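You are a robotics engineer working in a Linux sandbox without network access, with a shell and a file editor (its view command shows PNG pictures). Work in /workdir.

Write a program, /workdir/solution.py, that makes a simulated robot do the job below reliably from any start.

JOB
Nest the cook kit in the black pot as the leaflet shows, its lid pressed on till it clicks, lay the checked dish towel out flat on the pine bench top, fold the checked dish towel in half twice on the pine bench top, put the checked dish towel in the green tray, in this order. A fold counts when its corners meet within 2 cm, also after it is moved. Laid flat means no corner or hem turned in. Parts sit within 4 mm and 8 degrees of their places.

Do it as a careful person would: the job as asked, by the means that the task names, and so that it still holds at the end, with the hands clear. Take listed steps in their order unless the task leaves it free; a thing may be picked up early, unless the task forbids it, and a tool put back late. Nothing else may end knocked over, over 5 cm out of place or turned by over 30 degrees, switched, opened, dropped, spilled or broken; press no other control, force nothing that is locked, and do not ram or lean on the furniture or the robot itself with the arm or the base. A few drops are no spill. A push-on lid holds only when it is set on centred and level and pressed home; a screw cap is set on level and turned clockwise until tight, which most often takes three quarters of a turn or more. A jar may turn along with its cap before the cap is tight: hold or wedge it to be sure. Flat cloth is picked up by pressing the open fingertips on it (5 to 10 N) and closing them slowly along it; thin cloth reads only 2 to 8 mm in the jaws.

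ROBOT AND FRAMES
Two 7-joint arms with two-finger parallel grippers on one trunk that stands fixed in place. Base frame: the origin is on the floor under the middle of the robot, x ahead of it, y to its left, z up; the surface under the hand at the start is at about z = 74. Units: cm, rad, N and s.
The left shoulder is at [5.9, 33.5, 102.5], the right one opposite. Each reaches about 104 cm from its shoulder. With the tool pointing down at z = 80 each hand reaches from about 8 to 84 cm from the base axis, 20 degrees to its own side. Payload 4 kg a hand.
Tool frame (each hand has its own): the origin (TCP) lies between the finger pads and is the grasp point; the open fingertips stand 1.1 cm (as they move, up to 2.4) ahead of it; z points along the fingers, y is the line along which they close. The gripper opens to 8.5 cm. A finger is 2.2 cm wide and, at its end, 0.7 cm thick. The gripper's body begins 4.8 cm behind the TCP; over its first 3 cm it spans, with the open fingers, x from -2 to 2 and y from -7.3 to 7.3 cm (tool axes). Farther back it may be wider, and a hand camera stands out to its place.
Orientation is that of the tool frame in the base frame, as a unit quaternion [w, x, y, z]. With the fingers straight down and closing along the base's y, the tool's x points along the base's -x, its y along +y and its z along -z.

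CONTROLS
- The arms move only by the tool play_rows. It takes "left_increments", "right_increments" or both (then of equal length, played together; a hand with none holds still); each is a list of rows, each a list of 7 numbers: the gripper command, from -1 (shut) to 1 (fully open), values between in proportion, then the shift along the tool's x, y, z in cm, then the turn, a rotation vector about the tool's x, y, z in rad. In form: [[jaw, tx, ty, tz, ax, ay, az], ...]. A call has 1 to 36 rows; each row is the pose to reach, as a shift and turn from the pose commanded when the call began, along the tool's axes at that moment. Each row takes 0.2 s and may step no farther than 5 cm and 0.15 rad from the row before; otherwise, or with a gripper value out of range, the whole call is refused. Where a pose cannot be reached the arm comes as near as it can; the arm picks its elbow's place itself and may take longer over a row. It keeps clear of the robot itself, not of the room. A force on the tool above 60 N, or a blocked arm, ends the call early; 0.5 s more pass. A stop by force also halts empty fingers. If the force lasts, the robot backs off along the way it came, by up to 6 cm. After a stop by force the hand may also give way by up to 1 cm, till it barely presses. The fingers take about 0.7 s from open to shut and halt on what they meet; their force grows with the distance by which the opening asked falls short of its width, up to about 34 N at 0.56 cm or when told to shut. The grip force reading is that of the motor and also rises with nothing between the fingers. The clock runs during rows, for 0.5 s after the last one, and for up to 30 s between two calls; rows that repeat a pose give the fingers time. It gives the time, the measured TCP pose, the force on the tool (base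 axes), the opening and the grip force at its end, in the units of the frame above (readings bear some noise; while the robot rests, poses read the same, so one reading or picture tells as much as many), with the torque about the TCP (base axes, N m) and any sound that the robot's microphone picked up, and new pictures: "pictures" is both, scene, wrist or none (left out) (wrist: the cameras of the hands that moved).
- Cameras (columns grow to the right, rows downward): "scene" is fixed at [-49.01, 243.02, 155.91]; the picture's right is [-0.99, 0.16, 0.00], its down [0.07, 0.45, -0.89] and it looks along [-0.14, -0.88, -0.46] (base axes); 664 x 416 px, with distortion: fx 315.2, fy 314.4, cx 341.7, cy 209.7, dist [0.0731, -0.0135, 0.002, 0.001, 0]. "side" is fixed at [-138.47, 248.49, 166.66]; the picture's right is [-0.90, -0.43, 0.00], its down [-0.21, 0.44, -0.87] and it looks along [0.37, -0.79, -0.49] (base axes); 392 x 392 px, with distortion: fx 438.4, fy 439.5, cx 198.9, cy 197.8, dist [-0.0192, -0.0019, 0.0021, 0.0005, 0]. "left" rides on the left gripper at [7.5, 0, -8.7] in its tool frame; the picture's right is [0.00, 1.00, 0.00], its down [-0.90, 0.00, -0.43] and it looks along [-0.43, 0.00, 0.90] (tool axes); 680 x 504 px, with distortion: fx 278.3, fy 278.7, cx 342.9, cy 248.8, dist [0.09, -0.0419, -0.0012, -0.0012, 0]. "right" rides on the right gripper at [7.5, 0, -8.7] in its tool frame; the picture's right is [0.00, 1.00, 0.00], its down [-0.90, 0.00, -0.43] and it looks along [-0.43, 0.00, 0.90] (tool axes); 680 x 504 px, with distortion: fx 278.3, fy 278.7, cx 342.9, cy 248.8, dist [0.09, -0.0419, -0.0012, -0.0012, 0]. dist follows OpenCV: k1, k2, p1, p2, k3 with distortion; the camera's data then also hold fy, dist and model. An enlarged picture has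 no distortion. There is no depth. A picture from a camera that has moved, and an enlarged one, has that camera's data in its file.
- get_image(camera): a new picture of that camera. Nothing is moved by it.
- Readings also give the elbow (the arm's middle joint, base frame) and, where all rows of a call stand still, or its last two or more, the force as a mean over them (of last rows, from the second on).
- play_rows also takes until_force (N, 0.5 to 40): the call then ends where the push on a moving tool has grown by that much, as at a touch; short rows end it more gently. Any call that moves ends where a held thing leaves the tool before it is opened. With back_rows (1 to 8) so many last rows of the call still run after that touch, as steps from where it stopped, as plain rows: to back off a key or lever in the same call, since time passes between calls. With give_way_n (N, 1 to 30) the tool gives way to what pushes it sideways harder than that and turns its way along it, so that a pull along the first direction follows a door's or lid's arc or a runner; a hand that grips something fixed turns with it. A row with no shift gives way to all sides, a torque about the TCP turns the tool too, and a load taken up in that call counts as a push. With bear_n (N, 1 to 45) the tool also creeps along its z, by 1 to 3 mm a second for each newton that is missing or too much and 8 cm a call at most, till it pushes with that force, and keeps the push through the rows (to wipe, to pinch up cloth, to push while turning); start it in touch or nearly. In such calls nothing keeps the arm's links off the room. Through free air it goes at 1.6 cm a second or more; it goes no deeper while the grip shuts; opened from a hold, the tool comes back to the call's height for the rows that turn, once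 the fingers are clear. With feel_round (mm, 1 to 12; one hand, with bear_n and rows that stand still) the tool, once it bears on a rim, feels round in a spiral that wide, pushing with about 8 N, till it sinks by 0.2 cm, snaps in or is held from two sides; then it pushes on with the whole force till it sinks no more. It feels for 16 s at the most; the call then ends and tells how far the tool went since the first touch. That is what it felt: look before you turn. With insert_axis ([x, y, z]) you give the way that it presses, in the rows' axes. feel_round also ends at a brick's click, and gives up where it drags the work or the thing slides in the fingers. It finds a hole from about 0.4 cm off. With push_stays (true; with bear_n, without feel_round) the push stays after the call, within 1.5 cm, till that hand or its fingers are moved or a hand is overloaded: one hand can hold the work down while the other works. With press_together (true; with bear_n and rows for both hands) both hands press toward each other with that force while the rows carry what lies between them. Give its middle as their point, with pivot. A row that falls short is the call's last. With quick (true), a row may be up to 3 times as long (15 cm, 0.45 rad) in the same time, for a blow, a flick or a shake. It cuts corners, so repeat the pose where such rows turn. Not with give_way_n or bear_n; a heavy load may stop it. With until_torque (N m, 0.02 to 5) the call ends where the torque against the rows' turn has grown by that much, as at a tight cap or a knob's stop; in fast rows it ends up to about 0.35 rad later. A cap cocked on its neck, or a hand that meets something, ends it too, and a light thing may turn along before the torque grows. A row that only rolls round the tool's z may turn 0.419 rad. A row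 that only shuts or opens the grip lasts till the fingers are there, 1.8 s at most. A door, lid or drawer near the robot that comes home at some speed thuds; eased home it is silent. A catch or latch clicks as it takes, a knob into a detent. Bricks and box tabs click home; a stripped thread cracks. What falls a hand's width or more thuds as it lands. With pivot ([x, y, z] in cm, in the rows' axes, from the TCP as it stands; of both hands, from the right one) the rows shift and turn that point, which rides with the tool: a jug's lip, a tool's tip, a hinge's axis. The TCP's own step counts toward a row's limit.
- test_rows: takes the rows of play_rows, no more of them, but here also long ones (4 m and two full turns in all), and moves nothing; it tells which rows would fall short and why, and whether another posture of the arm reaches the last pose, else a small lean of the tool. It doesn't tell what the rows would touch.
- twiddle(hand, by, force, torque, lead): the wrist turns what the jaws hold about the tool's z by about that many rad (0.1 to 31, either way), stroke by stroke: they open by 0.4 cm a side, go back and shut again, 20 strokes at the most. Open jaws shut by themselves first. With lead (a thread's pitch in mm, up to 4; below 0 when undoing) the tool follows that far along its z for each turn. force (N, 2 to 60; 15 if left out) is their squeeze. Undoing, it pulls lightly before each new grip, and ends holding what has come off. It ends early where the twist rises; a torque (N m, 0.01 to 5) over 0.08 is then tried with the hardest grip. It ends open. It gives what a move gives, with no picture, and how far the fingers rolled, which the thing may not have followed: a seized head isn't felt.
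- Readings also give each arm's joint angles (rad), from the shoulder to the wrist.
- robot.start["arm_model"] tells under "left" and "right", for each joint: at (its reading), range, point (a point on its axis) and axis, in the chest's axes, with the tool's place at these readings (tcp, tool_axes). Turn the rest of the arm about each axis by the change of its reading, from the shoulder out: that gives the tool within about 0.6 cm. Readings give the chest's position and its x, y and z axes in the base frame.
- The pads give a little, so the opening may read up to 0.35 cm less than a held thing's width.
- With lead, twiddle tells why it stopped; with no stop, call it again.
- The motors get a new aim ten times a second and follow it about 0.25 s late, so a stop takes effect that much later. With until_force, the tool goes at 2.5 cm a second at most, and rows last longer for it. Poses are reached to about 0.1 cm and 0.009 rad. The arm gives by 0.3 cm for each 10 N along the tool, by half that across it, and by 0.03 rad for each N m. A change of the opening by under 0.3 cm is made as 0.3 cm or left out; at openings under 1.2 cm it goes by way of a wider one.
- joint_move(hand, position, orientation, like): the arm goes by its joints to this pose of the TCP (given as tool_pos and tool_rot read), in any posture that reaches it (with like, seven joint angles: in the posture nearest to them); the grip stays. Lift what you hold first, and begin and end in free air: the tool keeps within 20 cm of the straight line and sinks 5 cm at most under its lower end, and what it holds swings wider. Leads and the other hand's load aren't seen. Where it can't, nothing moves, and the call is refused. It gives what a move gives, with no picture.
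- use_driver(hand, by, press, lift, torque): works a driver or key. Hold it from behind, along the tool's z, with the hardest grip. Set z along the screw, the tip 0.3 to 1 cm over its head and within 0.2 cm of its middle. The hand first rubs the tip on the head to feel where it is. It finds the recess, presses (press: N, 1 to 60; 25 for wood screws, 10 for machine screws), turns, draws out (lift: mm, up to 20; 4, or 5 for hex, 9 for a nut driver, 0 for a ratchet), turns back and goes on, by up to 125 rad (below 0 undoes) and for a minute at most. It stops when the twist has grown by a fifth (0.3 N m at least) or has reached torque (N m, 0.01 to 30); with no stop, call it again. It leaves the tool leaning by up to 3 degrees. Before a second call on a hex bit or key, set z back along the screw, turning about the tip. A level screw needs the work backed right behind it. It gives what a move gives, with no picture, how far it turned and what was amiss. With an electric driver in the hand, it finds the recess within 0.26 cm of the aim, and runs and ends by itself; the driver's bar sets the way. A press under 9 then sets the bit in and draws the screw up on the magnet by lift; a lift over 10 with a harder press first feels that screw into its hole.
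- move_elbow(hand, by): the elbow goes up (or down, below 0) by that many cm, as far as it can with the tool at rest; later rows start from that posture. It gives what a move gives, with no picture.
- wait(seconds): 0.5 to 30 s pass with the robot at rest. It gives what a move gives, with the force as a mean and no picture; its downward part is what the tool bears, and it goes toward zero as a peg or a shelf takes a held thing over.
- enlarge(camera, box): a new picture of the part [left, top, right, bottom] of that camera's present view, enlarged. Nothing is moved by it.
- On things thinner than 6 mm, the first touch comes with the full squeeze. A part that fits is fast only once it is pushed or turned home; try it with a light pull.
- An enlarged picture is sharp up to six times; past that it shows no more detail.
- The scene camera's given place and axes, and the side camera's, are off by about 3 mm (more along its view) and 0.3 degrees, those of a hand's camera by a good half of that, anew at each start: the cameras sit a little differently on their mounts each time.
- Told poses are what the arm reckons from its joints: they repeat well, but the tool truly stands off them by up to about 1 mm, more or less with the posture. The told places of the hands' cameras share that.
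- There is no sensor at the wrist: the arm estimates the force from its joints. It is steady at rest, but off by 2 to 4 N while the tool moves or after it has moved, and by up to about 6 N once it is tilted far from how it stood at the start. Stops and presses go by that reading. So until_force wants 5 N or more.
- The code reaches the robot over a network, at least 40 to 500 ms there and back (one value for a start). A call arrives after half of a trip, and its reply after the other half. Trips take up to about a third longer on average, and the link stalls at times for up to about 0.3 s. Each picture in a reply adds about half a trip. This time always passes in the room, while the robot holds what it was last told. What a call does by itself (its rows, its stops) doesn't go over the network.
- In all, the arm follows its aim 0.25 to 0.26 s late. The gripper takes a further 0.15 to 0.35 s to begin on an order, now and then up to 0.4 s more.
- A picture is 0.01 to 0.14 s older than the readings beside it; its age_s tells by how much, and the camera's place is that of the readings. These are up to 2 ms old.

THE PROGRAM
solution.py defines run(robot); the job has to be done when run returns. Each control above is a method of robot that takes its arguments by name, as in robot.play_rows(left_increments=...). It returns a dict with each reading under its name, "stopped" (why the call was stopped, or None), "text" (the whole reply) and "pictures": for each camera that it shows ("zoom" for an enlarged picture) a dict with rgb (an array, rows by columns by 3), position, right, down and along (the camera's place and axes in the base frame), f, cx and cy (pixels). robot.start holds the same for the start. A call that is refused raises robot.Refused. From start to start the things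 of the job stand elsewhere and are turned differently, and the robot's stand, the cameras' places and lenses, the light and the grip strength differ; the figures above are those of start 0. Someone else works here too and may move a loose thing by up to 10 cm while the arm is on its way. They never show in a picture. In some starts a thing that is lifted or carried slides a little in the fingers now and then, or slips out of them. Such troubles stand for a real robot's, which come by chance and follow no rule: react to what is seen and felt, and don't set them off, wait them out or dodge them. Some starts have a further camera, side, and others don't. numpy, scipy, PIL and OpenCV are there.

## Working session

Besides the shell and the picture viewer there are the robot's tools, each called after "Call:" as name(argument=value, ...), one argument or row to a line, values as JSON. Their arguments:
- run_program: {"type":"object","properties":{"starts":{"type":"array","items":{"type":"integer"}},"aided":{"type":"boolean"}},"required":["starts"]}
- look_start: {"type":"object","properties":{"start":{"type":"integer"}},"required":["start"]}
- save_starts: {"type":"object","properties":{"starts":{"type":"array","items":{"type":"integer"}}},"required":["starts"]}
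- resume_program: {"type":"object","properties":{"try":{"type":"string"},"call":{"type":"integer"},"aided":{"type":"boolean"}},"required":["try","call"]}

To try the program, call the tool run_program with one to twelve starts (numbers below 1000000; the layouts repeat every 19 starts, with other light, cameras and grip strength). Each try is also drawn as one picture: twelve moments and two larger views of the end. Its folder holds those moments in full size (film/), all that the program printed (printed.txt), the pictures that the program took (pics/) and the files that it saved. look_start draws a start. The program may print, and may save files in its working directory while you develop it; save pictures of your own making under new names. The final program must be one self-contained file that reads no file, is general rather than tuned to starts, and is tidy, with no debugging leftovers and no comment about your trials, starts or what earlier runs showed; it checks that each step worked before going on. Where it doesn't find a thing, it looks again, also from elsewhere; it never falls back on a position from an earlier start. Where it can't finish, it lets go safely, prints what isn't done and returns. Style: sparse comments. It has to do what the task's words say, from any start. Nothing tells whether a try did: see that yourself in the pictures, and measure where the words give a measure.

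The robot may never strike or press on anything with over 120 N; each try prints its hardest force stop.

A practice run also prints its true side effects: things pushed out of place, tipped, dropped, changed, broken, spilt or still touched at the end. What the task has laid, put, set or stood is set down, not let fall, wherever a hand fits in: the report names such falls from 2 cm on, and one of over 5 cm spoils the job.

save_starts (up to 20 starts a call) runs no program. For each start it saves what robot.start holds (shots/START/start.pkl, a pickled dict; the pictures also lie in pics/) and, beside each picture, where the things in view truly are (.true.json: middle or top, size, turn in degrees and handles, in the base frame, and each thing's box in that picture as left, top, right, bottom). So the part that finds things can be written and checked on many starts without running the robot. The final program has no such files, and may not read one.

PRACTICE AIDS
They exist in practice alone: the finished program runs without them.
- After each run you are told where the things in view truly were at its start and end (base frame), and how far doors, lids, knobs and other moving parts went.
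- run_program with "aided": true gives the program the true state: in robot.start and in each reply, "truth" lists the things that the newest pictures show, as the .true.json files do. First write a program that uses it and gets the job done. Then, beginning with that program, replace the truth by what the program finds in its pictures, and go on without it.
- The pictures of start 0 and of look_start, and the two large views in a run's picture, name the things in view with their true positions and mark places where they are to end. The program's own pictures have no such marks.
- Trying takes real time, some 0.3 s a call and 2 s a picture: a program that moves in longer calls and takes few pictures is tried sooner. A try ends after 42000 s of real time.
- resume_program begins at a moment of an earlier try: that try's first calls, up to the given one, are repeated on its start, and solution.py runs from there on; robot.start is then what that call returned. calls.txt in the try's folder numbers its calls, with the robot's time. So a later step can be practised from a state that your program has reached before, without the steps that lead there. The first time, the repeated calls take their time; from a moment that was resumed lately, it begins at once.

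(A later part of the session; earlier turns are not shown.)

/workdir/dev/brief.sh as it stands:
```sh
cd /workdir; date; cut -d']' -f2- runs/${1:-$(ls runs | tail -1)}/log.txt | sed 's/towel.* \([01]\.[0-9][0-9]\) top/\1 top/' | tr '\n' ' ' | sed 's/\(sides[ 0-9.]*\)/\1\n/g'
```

Call:
run_program(
  starts=[136,137,138,139,140,141,142,143,144,145,146,147],
  aided=true,
)

```text
start 136: the program ran to its end; ended at 1543 s after 689 calls; force stops 0; side effects: none; picture: runs/111_start136/film.png
truly, at the start (base frame, cm): windscreen ring middle [52.5, 42.3, 77.7], turned -74.0 degrees; brass dish middle [31.9, 36.5, 75.9], turned 26.0 degrees; purple can stove middle [41.5, 39.5, 77.2], turned -90.0 degrees; orange flame cover middle [41.3, 22.5, 76.7], turned -90.0 degrees; white fuel measure middle [41.5, 33.3, 75.7], turned -104.0 degrees; billy lid middle [31.3, 25.0, 76.3], turned -90.0 degrees; checked dish towel middle [49.6, -0.3, 76.9], its own corners [[50.0, -13.4, 74.1], [46.1, -2.9, 74.1], [57.1, 9.4, 74.1], [47.3, -5.6, 80.5]], 15% lying open; pine bench top top [61.5, -5.5, 74.0], turned 90.0 degrees; camp tray top [41.5, -42.3, 74.4], turned -98.0 degrees; cook kit board middle [42.5, 31.0, 75.0], turned -90.0 degrees; black billy pot middle [52.3, 23.8, 78.8], turned -90.0 degrees
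truly, at the end (base frame, cm): windscreen ring middle [52.4, 23.8, 78.0], turned -74.0 degrees; brass dish middle [52.4, 23.8, 76.2], turned 26.0 degrees; purple can stove middle [52.4, 23.8, 77.7], turned -90.0 degrees; orange flame cover middle [52.5, 23.8, 79.7], turned -90.0 degrees; billy lid middle [52.4, 23.8, 83.4], turned -90.0 degrees; checked dish towel middle [41.5, 0.5, 76.2], its own corners [[39.8, -5.4, 74.1], [42.6, 0.7, 74.1], [43.9, 3.1, 74.1], [36.0, -0.7, 74.9]], 15% lying open; pine bench top top [61.5, -5.5, 74.0], turned 90.0 degrees; camp tray top [41.7, -42.5, 74.4], turned -98.0 degrees; black billy pot middle [52.4, 23.8, 78.8], turned -92.0 degrees; cook kit board middle [42.5, 31.0, 75.0], turned -90.0 degrees
truly, parts that move: brown kit box right side turns from 90 (shut) to 0 (open) degrees: 0 at the start, 0 to 0 on the way, 0 at the end
Not done: the towel is not folded and put in the tray.

start 137: the program ran to its end; ended at 1537 s after 625 calls; force stops 0; side effects: none; picture: runs/111_start137/film.png
truly, at the start (base frame, cm): windscreen ring middle [56.3, 25.7, 77.7], turned -166.0 degrees; brass dish middle [33.0, 25.8, 75.9], turned -18.0 degrees; purple can stove middle [46.5, 24.5, 77.2], turned -90.0 degrees; orange flame cover middle [46.3, 7.5, 76.7], turned -90.0 degrees; white fuel measure middle [46.9, 17.6, 75.7], turned 73.0 degrees; billy lid middle [36.3, 10.0, 76.3], turned -90.0 degrees; checked dish towel middle [53.0, -13.7, 76.3], its own corners [[53.5, -26.6, 74.1], [48.2, -17.9, 74.1], [60.7, -5.2, 74.1], [63.2, -14.0, 74.7]], 17% lying open; pine bench top top [66.5, -20.5, 74.0], turned 90.0 degrees; camp tray top [48.4, -55.2, 74.4], turned -91.0 degrees; cook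 kit board middle [47.5, 16.0, 75.0], turned -90.0 degrees; black billy pot middle [57.3, 8.8, 78.8], turned -90.0 degrees
truly, at the end (base frame, cm): windscreen ring middle [57.2, 8.7, 78.0], turned -166.0 degrees; brass dish middle [57.3, 8.7, 76.2], turned -18.0 degrees; purple can stove middle [57.3, 8.6, 77.7], turned -92.0 degrees; orange flame cover middle [57.3, 8.7, 79.7], turned -90.0 degrees; billy lid middle [57.2, 8.7, 83.4], turned -90.0 degrees; checked dish towel middle [51.0, -23.2, 74.4], its own corners [[66.3, -43.2, 74.1], [33.8, -37.8, 74.1], [34.3, -2.0, 74.6], [69.3, -3.1, 74.7]], 86% lying open; pine bench top top [66.5, -20.5, 74.0], turned 90.0 degrees; camp tray top [48.4, -55.0, 74.4], turned -91.0 degrees; black billy pot middle [57.2, 8.7, 78.8], turned -90.0 degrees; cook kit leaflet middle [89.9, -19.2, 87.3], turned -77.0 degrees; cook kit board middle [47.5, 16.0, 75.0], turned -90.0 degrees; three-armed rotor middle [66.7, -3.0, 42.8], turned -90.0 degrees
truly, parts that move: brown kit box right side turns from 90 (shut) to 0 (open) degrees: 0 at the start, 0 to 0 on the way, 0 at the end
Not done: the towel is not folded and put in the tray.

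start 138: the program ran to its end; ended at 1258 s after 541 calls; force stops 0; side effects: none; picture: runs/111_start138/film.png
truly, at the start (base frame, cm): windscreen ring middle [51.1, 27.0, 77.7], turned -4.0 degrees; brass dish middle [27.6, 26.5, 75.9], turned 163.0 degrees; purple can stove middle [41.5, 29.5, 77.2], turned -90.0 degrees; orange flame cover middle [41.3, 12.5, 76.7], turned -90.0 degrees; white fuel measure middle [40.5, 21.2, 75.7], turned -90.0 degrees; billy lid middle [31.3, 15.0, 76.3], turned -90.0 degrees; checked dish towel middle [56.9, -13.4, 76.3], its own corners [[56.5, -27.1, 74.1], [52.6, -17.2, 74.1], [62.1, 0.5, 74.1], [63.4, -16.8, 74.6]], 19% lying open; pine bench top top [61.5, -15.5, 74.0], turned 90.0 degrees; camp tray top [41.6, -48.4, 74.4], turned -73.0 degrees; cook kit board middle [42.5, 21.0, 75.0], turned -90.0 degrees; black billy pot middle [52.3, 13.8, 78.8], turned -90.0 degrees
truly, at the end (base frame, cm): windscreen ring middle [52.6, 14.0, 78.0], turned -4.0 degrees; brass dish middle [52.4, 14.2, 76.2], turned 163.0 degrees; purple can stove middle [52.6, 14.1, 77.7], turned -90.0 degrees; orange flame cover middle [52.5, 14.1, 79.7], turned -90.0 degrees; billy lid middle [52.5, 14.0, 83.4], turned -91.0 degrees; checked dish towel middle [45.5, -49.6, 75.1], its own corners [[56.5, -55.1, 75.3], [56.5, -55.5, 75.4], [57.1, -55.7, 74.5], [55.6, -54.5, 76.4]], 24% lying open; pine bench top top [61.5, -15.5, 74.0], turned 90.0 degrees; camp tray top [41.7, -48.4, 74.4], turned -74.0 degrees; cook kit board middle [42.5, 21.0, 75.0], turned -90.0 degrees; black billy pot middle [52.5, 14.0, 78.8], turned -91.0 degrees

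start 139: the program ran to its end; ended at 1624 s after 656 calls; force stops 0; side effects: none; picture: runs/111_start139/film.png
truly, at the start (base frame, cm): windscreen ring middle [52.2, 21.5, 77.7], turned -166.0 degrees; brass dish middle [29.2, 27.1, 75.9], turned 143.0 degrees; purple can stove middle [41.5, 24.5, 77.2], turned -90.0 degrees; orange flame cover middle [41.3, 7.5, 76.7], turned -90.0 degrees; white fuel measure middle [40.5, 16.2, 75.7], turned -90.0 degrees; billy lid middle [31.3, 10.0, 76.3], turned -90.0 degrees; checked dish towel middle [52.2, -15.7, 76.6], its own corners [[53.8, -29.5, 74.1], [48.5, -17.6, 74.1], [58.5, -6.3, 74.1], [48.2, -20.0, 77.8]], 16% lying open; pine bench top top [61.5, -20.5, 74.0], turned 90.0 degrees; camp tray top [43.7, -54.5, 74.4], turned -82.0 degrees; black billy pot middle [52.3, 8.8, 78.8], turned -90.0 degrees; cook kit board middle [42.5, 16.0, 75.0], turned -90.0 degrees
truly, at the end (base frame, cm): windscreen ring middle [52.5, 8.7, 78.0], turned -166.0 degrees; brass dish middle [52.6, 8.7, 76.2], turned 142.0 degrees; purple can stove middle [52.6, 8.7, 77.7], turned -129.0 degrees; orange flame cover middle [52.6, 8.7, 79.7], turned -90.0 degrees; billy lid middle [52.5, 8.7, 83.4], turned -90.0 degrees; checked dish towel middle [46.6, -55.0, 75.4], its own corners [[55.6, -63.0, 75.5], [57.0, -63.5, 75.0], [57.5, -63.2, 74.5], [54.9, -62.5, 75.6]], 23% lying open; pine bench top top [61.5, -20.5, 74.0], turned 90.0 degrees; camp tray top [43.6, -54.3, 74.4], turned -82.0 degrees; cook kit board middle [42.5, 16.0, 75.0], turned -90.0 degrees; black billy pot middle [52.5, 8.7, 78.8], turned -90.0 degrees
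truly, parts that move: brown kit box right side turns from 90 (shut) to 0 (open) degrees: 0 at the start, 0 to 0 on the way, 0 at the end
Not done: the towel is not folded and put in the tray.

start 140: the program ran to its end; ended at 1614 s after 747 calls; force stops 0; side effects: none; picture: runs/111_start140/film.png
truly, at the start (base frame, cm): windscreen ring middle [58.7, 28.0, 77.7], turned 85.0 degrees; brass dish middle [32.7, 22.3, 75.9], turned -146.0 degrees; purple can stove middle [47.5, 27.5, 77.2], turned -132.0 degrees; orange flame cover middle [46.3, 7.5, 76.7], turned -90.0 degrees; white fuel measure middle [46.7, 13.9, 75.7], turned 114.0 degrees; billy lid middle [36.3, 10.0, 76.3], turned -90.0 degrees; checked dish towel middle [57.9, -19.2, 76.8], its own corners [[60.9, -33.4, 74.1], [54.5, -24.3, 74.1], [62.0, -7.5, 74.1], [57.8, -24.0, 81.0]], 16% lying open; pine bench top top [66.5, -20.5, 74.0], turned 90.0 degrees; camp tray top [46.6, -57.7, 74.4], turned -91.0 degrees; cook kit board middle [47.5, 16.0, 75.0], turned -90.0 degrees; black billy pot middle [57.3, 8.8, 78.8], turned -90.0 degrees
truly, at the end (base frame, cm): windscreen ring middle [57.6, 9.1, 78.0], turned 84.0 degrees; brass dish middle [57.6, 9.1, 76.2], turned -145.0 degrees; purple can stove middle [57.7, 9.0, 77.7], turned -121.0 degrees; orange flame cover middle [57.8, 9.0, 79.7], turned -89.0 degrees; billy lid middle [57.6, 9.1, 83.4], turned -90.0 degrees; checked dish towel middle [48.9, -59.2, 75.3], its own corners [[56.2, -67.3, 76.3], [58.8, -69.2, 74.5], [56.4, -69.9, 75.8], [56.8, -67.2, 76.3]], 24% lying open; pine bench top top [66.5, -20.5, 74.0], turned 90.0 degrees; camp tray top [46.6, -57.6, 74.4], turned -91.0 degrees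; cook kit board middle [47.5, 16.0, 75.0], turned -90.0 degrees; black billy pot middle [57.6, 9.1, 78.8], turned -91.0 degrees
truly, parts that move: brown kit box right side turns from 90 (shut) to 0 (open) degrees: 0 at the start, 0 to 0 on the way, 0 at the end
Not done: the towel is not folded and put in the tray.

start 141: the program ran to its end; ended at 1625 s after 757 calls; force stops 2, the hardest at 68 N; side effects: none; picture: runs/111_start141/film.png
truly, at the start (base frame, cm): windscreen ring middle [52.5, 38.5, 77.7], turned -90.0 degrees; brass dish middle [29.6, 42.7, 75.9], turned -130.0 degrees; purple can stove middle [41.0, 42.3, 77.2], turned 83.0 degrees; orange flame cover middle [41.3, 22.5, 76.7], turned -90.0 degrees; white fuel measure middle [43.9, 29.9, 75.7], turned 157.0 degrees; billy lid middle [31.3, 25.0, 76.3], turned -90.0 degrees; checked dish towel middle [47.9, -3.9, 76.2], its own corners [[52.5, -16.9, 74.1], [45.5, -7.9, 74.1], [49.6, 10.6, 74.1], [56.9, -3.3, 74.3]], 19% lying open; pine bench top top [61.5, -5.5, 74.0], turned 90.0 degrees; camp tray top [41.8, -34.6, 74.4], turned -89.0 degrees; black billy pot middle [52.3, 23.8, 78.8], turned -90.0 degrees; cook kit board middle [42.5, 31.0, 75.0], turned -90.0 degrees; green tray middle [41.8, -34.6, 75.5], turned -89.0 degrees; cook kit leaflet middle [86.7, 1.6, 87.3], turned -89.0 degrees; green camp t-shirt middle [71.1, -41.0, 77.5], its own corners (two of the hem, then the upper outer ends) [[79.2, -41.5, 74.2], [71.6, -43.3, 74.1], [69.5, -31.2, 74.1], [77.2, -48.3, 74.3]], the middle of its top edge [61.9, -35.7, 74.2], 17% lying open
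truly, at the end (base frame, cm): windscreen ring middle [52.4, 23.8, 78.0], turned -90.0 degrees; brass dish middle [52.5, 23.7, 76.2], turned -130.0 degrees; purple can stove middle [52.4, 23.8, 77.7], turned 83.0 degrees; orange flame cover middle [52.4, 23.8, 79.7], turned -90.0 degrees; billy lid middle [52.3, 23.8, 83.4], turned -90.0 degrees; checked dish towel middle [46.2, -7.4, 74.6], its own corners [[59.3, -25.6, 74.2], [32.0, -19.9, 74.2], [28.8, 12.0, 74.6], [63.6, 11.4, 74.7]], 72% lying open; pine bench top top [61.5, -5.5, 74.0], turned 90.0 degrees; camp tray top [42.1, -34.7, 74.4], turned -90.0 degrees; black billy pot middle [52.3, 23.8, 78.8], turned -90.0 degrees; cook kit leaflet middle [86.7, 1.6, 87.3], turned -89.0 degrees; cook kit board middle [42.5, 31.0, 75.0], turned -90.0 degrees; spacer sleeve middle [47.5, 10.5, 44.8], turned -90.0 degrees; three-armed rotor middle [61.7, 12.0, 42.8], turned -90.0 degrees; wind gauge base middle [58.0, -5.5, 45.6], turned -90.0 degrees
truly, parts that move: brown kit box right back ear turns from 90 (shut) to 0 (open) degrees: 0 at the start, 0 to 0 on the way, 0 at the end; brown kit box right side turns from 90 (shut) to 0 (open) degrees: 0 at the start, 0 to 0 on the way, 0 at the end; brown kit box right front ear turns from 90 (shut) to 0 (open) degrees: -0 at the start, -0 to -0 on the way, -0 at the end
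Not done: the towel is not folded and put in the tray.

start 142: the program ran to its end; ended at 158 s after 81 calls; force stops 0; side effects: nest stove on the floor; picture: runs/111_start142/film.png
truly, at the start (base frame, cm): windscreen ring middle [52.5, 28.5, 77.7], turned -90.0 degrees; brass dish middle [29.1, 32.1, 75.9], turned 140.0 degrees; purple can stove middle [41.5, 29.5, 77.2], turned -90.0 degrees; orange flame cover middle [41.3, 12.5, 76.7], turned -90.0 degrees; white fuel measure middle [37.2, 20.4, 75.7], turned 167.0 degrees; billy lid middle [28.4, 15.3, 76.3], turned -2.0 degrees; checked dish towel middle [47.8, -8.7, 76.6], its own corners [[48.2, -21.5, 74.1], [44.4, -10.7, 74.1], [55.0, 0.8, 74.1], [49.8, -12.1, 80.6]], 15% lying open; pine bench top top [61.5, -15.5, 74.0], turned 90.0 degrees; camp tray top [43.2, -50.5, 74.4], turned -96.0 degrees; cook kit board middle [42.5, 21.0, 75.0], turned -90.0 degrees; black billy pot middle [52.3, 13.8, 78.8], turned -90.0 degrees
truly, at the end (base frame, cm): windscreen ring middle [52.3, 13.8, 78.0], turned -90.0 degrees; brass dish middle [51.8, 14.1, 76.2], turned 140.0 degrees; purple can stove middle [-173.9, 196.5, 2.9], turned -32.0 degrees; orange flame cover middle [41.3, 12.5, 76.7], turned -90.0 degrees; white fuel measure middle [37.2, 20.4, 75.7], turned 167.0 degrees; billy lid middle [28.4, 15.3, 76.3], turned -2.0 degrees; checked dish towel middle [47.8, -8.7, 76.6], its own corners [[48.2, -21.5, 74.1], [44.4, -10.7, 74.1], [55.0, 0.8, 74.1], [49.8, -12.1, 80.6]], 15% lying open; pine bench top top [61.5, -15.5, 74.0], turned 90.0 degrees; camp tray top [43.2, -50.5, 74.4], turned -96.0 degrees; black billy pot middle [52.2, 13.8, 78.8], turned -90.0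 degrees
Not done: the can stove is not nested; the towel is not laid flat, folded or put in the tray.

start 143: the program ran to its end; ended at 1610 s after 690 calls; force stops 0; side effects: none; picture: runs/111_start143/film.png
truly, at the start (base frame, cm): windscreen ring middle [62.5, 23.5, 77.7], turned -90.0 degrees; brass dish middle [42.5, 22.7, 75.9], turned 88.0 degrees; purple can stove middle [51.5, 24.5, 77.2], turned -90.0 degrees; orange flame cover middle [51.8, 9.2, 76.7], turned 11.0 degrees; white fuel measure middle [50.5, 16.2, 75.7], turned -90.0 degrees; billy lid middle [41.3, 10.0, 76.3], turned -90.0 degrees; checked dish towel middle [61.7, -18.7, 76.1], its own corners [[62.0, -32.3, 74.1], [56.5, -22.7, 74.1], [66.5, -8.5, 74.1], [73.3, -15.3, 74.2]], 22% lying open; pine bench top top [71.5, -20.5, 74.0], turned 90.0 degrees; camp tray top [52.7, -47.8, 74.4], turned -100.0 degrees; cook kit board middle [52.5, 16.0, 75.0], turned -90.0 degrees; black billy pot middle [62.3, 8.8, 78.8], turned -90.0 degrees
truly, at the end (base frame, cm): windscreen ring middle [62.4, 8.6, 78.0], turned -90.0 degrees; brass dish middle [62.3, 8.5, 76.2], turned 87.0 degrees; purple can stove middle [62.3, 8.5, 77.7], turned -91.0 degrees; orange flame cover middle [62.2, 8.5, 79.7], turned 10.0 degrees; billy lid middle [62.3, 8.7, 83.4], turned -90.0 degrees; checked dish towel middle [63.8, -15.7, 74.6], its own corners [[76.6, -3.9, 74.1], [79.3, -38.3, 75.3], [72.9, 0.2, 74.1], [38.5, -6.0, 74.1]], 55% lying open; pine bench top top [71.5, -20.5, 74.0], turned 90.0 degrees; camp tray top [52.8, -47.3, 74.4], turned -100.0 degrees; black billy pot middle [62.3, 8.7, 78.8], turned -90.0 degrees; cook kit leaflet middle [101.2,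 -13.0, 87.3], turned -92.0 degrees; cook kit board middle [52.5, 16.0, 75.0], turned -90.0 degrees
Not done: the towel is not folded and put in the tray.

start 144: the program ran to its end; ended at 1581 s after 708 calls; force stops 0; side effects: none; picture: runs/111_start144/film.png
truly, at the start (base frame, cm): windscreen ring middle [52.5, 32.8, 77.7], turned 109.0 degrees; brass dish middle [29.2, 30.9, 75.9], turned 162.0 degrees; purple can stove middle [41.5, 29.5, 77.2], turned -90.0 degrees; orange flame cover middle [41.3, 12.5, 76.7], turned -90.0 degrees; white fuel measure middle [51.2, 22.9, 75.7], turned -73.0 degrees; billy lid middle [31.4, 13.4, 76.3], turned -90.0 degrees; checked dish towel middle [52.0, -10.6, 76.6], its own corners [[53.3, -22.8, 74.1], [48.1, -13.0, 74.1], [60.4, 0.7, 74.1], [57.6, -11.8, 75.6]], 15% lying open; pine bench top top [61.5, -15.5, 74.0], turned 90.0 degrees; camp tray top [40.2, -44.9, 74.4], turned -87.0 degrees; black billy pot middle [52.3, 13.8, 78.8], turned -90.0 degrees; cook kit board middle [42.5, 21.0, 75.0], turned -90.0 degrees; green tray middle [40.2, -44.9, 75.5], turned -87.0 degrees
truly, at the end (base frame, cm): windscreen ring middle [52.5, 13.9, 78.0], turned 110.0 degrees; brass dish middle [52.5, 14.1, 76.2], turned 163.0 degrees; purple can stove middle [52.4, 14.1, 77.7], turned -90.0 degrees; orange flame cover middle [52.5, 14.0, 79.7], turned -90.0 degrees; billy lid middle [52.4, 14.0, 83.4], turned -90.0 degrees; checked dish towel middle [45.6, -18.5, 74.6], its own corners [[28.3, -30.9, 76.6], [58.3, -36.6, 74.1], [61.8, 2.2, 74.5], [27.3, -0.8, 74.1]], 72% lying open; pine bench top top [61.5, -15.5, 74.0], turned 90.0 degrees; camp tray top [40.6, -44.8, 74.4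], turned -87.0 degrees; black billy pot middle [52.4, 14.0, 78.8], turned -91.0 degrees; cook kit board middle [42.5, 21.0, 75.0], turned -90.0 degrees; cook kit leaflet middle [88.2, -16.5, 87.3], turned -93.0 degrees
truly, parts that move: brown kit box right side turns from 90 (shut) to 0 (open) degrees: 0 at the start, 0 to 0 on the way, 0 at the end
Not done: the towel is not folded and put in the tray.

start 145: the program ran to its end; ended at 1609 s after 639 calls; force stops 0; side effects: none; picture: runs/111_start145/film.png
truly, at the start (base frame, cm): windscreen ring middle [55.5, 37.1, 77.7], turned -174.0 degrees; brass dish middle [33.7, 35.8, 75.9], turned 102.0 degrees; purple can stove middle [44.7, 34.0, 77.2], turned -94.0 degrees; orange flame cover middle [46.3, 17.5, 76.7], turned -90.0 degrees; white fuel measure middle [45.5, 26.2, 75.7], turned -90.0 degrees; billy lid middle [34.4, 18.0, 76.3], turned 55.0 degrees; checked dish towel middle [53.3, -5.2, 76.7], its own corners [[54.0, -18.8, 74.1], [49.6, -7.8, 74.1], [60.1, 7.0, 74.1], [54.9, -12.3, 80.7]], 16% lying open; pine bench top top [66.5, -10.5, 74.0], turned 90.0 degrees; camp tray top [45.3, -42.5, 74.4], turned -94.0 degrees; cook kit board middle [47.5, 26.0, 75.0], turned -90.0 degrees; black billy pot middle [57.3, 18.8, 78.8], turned -90.0 degrees
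truly, at the end (base frame, cm): windscreen ring middle [57.5, 18.9, 78.0], turned -175.0 degrees; brass dish middle [57.5, 18.9, 76.2], turned 101.0 degrees; purple can stove middle [57.5, 19.0, 77.7], turned -93.0 degrees; billy lid middle [57.5, 18.9, 83.4], turned 55.0 degrees; checked dish towel middle [52.6, -11.7, 74.4], its own corners [[65.7, -35.0, 74.5], [48.0, -9.5, 74.9], [36.7, 10.0, 74.1], [70.4, 4.1, 76.5]], 75% lying open; pine bench top top [66.5, -10.5, 74.0], turned 90.0 degrees; camp tray top [45.3, -42.4, 74.4], turned -93.0 degrees; black billy pot middle [57.5, 18.9, 78.8], turned -90.0 degrees; cook kit board middle [47.5, 26.0, 75.0], turned -90.0 degrees; cook kit leaflet middle [92.2, -12.8, 87.3], turned -103.0 degrees; three-armed rotor middle [66.7, 7.0, 42.8], turned -90.0 degrees
truly, parts that move: brown kit box right front ear turns from 90 (shut) to 0 (open) degrees: -0 at the start, -0 to -0 on the way, -0 at the end; brown kit box right side turns from 90 (shut) to 0 (open) degrees: 0 at the start, 0 to 0 on the way, 0 at the end
Not done: the towel is not folded and put in the tray.

start 146: the program ran to its end; ended at 1549 s after 672 calls; force stops 0; side effects: none; picture: runs/111_start146/film.png
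truly, at the start (base frame, cm): windscreen ring middle [52.5, 28.5, 77.7], turned -90.0 degrees; brass dish middle [26.6, 30.5, 75.9], turned -48.0 degrees; purple can stove middle [39.3, 26.8, 77.2], turned -108.0 degrees; orange flame cover middle [41.3, 12.5, 76.7], turned -90.0 degrees; white fuel measure middle [44.2, 20.4, 75.7], turned -86.0 degrees; billy lid middle [30.8, 12.9, 76.3], turned 93.0 degrees; checked dish towel middle [51.6, -13.9, 76.4], its own corners [[53.5, -25.6, 74.1], [47.8, -17.7, 74.1], [56.8, -3.5, 74.1], [55.4, -19.3, 78.4]], 18% lying open; pine bench top top [61.5, -15.5, 74.0], turned 90.0 degrees; camp tray top [40.3, -46.8, 74.4], turned -95.0 degrees; black billy pot middle [52.3, 13.8, 78.8], turned -90.0 degrees; cook kit board middle [42.5, 21.0, 75.0], turned -90.0 degrees
truly, at the end (base frame, cm): windscreen ring middle [52.6, 14.1, 78.0], turned -90.0 degrees; brass dish middle [52.4, 14.1, 76.2], turned -47.0 degrees; purple can stove middle [52.5, 14.1, 77.7], turned -135.0 degrees; orange flame cover middle [52.5, 14.2, 79.7], turned -90.0 degrees; billy lid middle [52.5, 14.1, 83.4], turned 94.0 degrees; checked dish towel middle [51.6, -16.3, 74.5], its own corners [[33.0, -31.8, 74.1], [58.4, -39.1, 76.0], [46.8, -2.4, 74.3], [45.9, 6.5, 76.6]], 60% lying open; pine bench top top [61.5, -15.5, 74.0], turned 90.0 degrees; camp tray top [40.1, -47.1, 74.4], turned -95.0 degrees; black billy pot middle [52.5, 14.1, 78.8], turned -90.0 degrees; cook kit leaflet middle [85.0, -15.2, 87.3], turned -103.0 degrees; cook kit board middle [42.5, 21.0, 75.0], turned -90.0 degrees
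truly, parts that move: brown kit box right side turns from 90 (shut) to 0 (open) degrees: 0 at the start, 0 to 0 on the way, 0 at the end; brown kit box right front ear turns from 90 (shut) to 0 (open) degrees: -0 at the start, -0 to -0 on the way, -0 at the end
Not done: the towel is not folded and put in the tray.

start 147: the program ran to its end; ended at 1636 s after 729 calls; force stops 0; side effects: none; picture: runs/111_start147/film.png
truly, at the start (base frame, cm): windscreen ring middle [51.5, 25.9, 77.7], turned 94.0 degrees; brass dish middle [31.5, 29.0, 75.9], turned -90.0 degrees; purple can stove middle [41.5, 29.5, 77.2], turned -90.0 degrees; orange flame cover middle [41.3, 12.5, 76.7], turned -90.0 degrees; white fuel measure middle [39.1, 21.4, 75.7], turned 110.0 degrees; billy lid middle [28.4, 13.9, 76.3], turned 154.0 degrees; checked dish towel middle [53.3, -15.9, 76.5], its own corners [[55.1, -28.4, 74.1], [49.2, -21.3, 74.1], [59.3, -5.7, 74.1], [60.3, -20.3, 76.5]], 15% lying open; pine bench top top [61.5, -15.5, 74.0], turned 90.0 degrees; camp tray top [42.7, -43.9, 74.4], turned -104.0 degrees; black billy pot middle [52.3, 13.8, 78.8], turned -90.0 degrees; cook kit board middle [42.5, 21.0, 75.0], turned -90.0 degrees
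truly, at the end (base frame, cm): windscreen ring middle [52.5, 14.0, 78.0], turned 94.0 degrees; brass dish middle [52.5, 14.1, 76.2], turned -88.0 degrees; purple can stove middle [52.5, 14.1, 77.7], turned -41.0 degrees; orange flame cover middle [52.6, 14.0, 79.7], turned -90.0 degrees; billy lid middle [52.5, 14.0, 83.4], turned 154.0 degrees; checked dish towel middle [46.5, -15.8, 74.4], its own corners [[67.5, 0.9, 74.7], [67.1, -32.8, 74.7], [30.5, -30.2, 74.2], [24.0, 0.2, 74.1]], 85% lying open; pine bench top top [61.5, -15.5, 74.0], turned 90.0 degrees; camp tray top [42.6, -43.6, 74.4], turned -104.0 degrees; black billy pot middle [52.5, 14.0, 78.8], turned -90.0 degrees; cook kit leaflet middle [85.5, -15.3, 87.3], turned -90.0 degrees; cook kit board middle [42.5, 21.0, 75.0], turned -90.0 degrees; three-armed rotor middle [61.7, 2.0, 42.8], turned -90.0 degrees
truly, parts that move: brown kit box right side turns from 90 (shut) to 0 (open) degrees: 0 at the start, 0 to 0 on the way, 0 at the end; brown kit box right lid wing turns from 90 (shut) to 0 (open) degrees: 0 at the start, 0 to 0 on the way, 0 at the end; brown kit box back wall turns from 90 (shut) to 0 (open) degrees: -0 at the start, -0 to -0 on the way, -0 at the end
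Not done: the towel is not folded and put in the tray.
```

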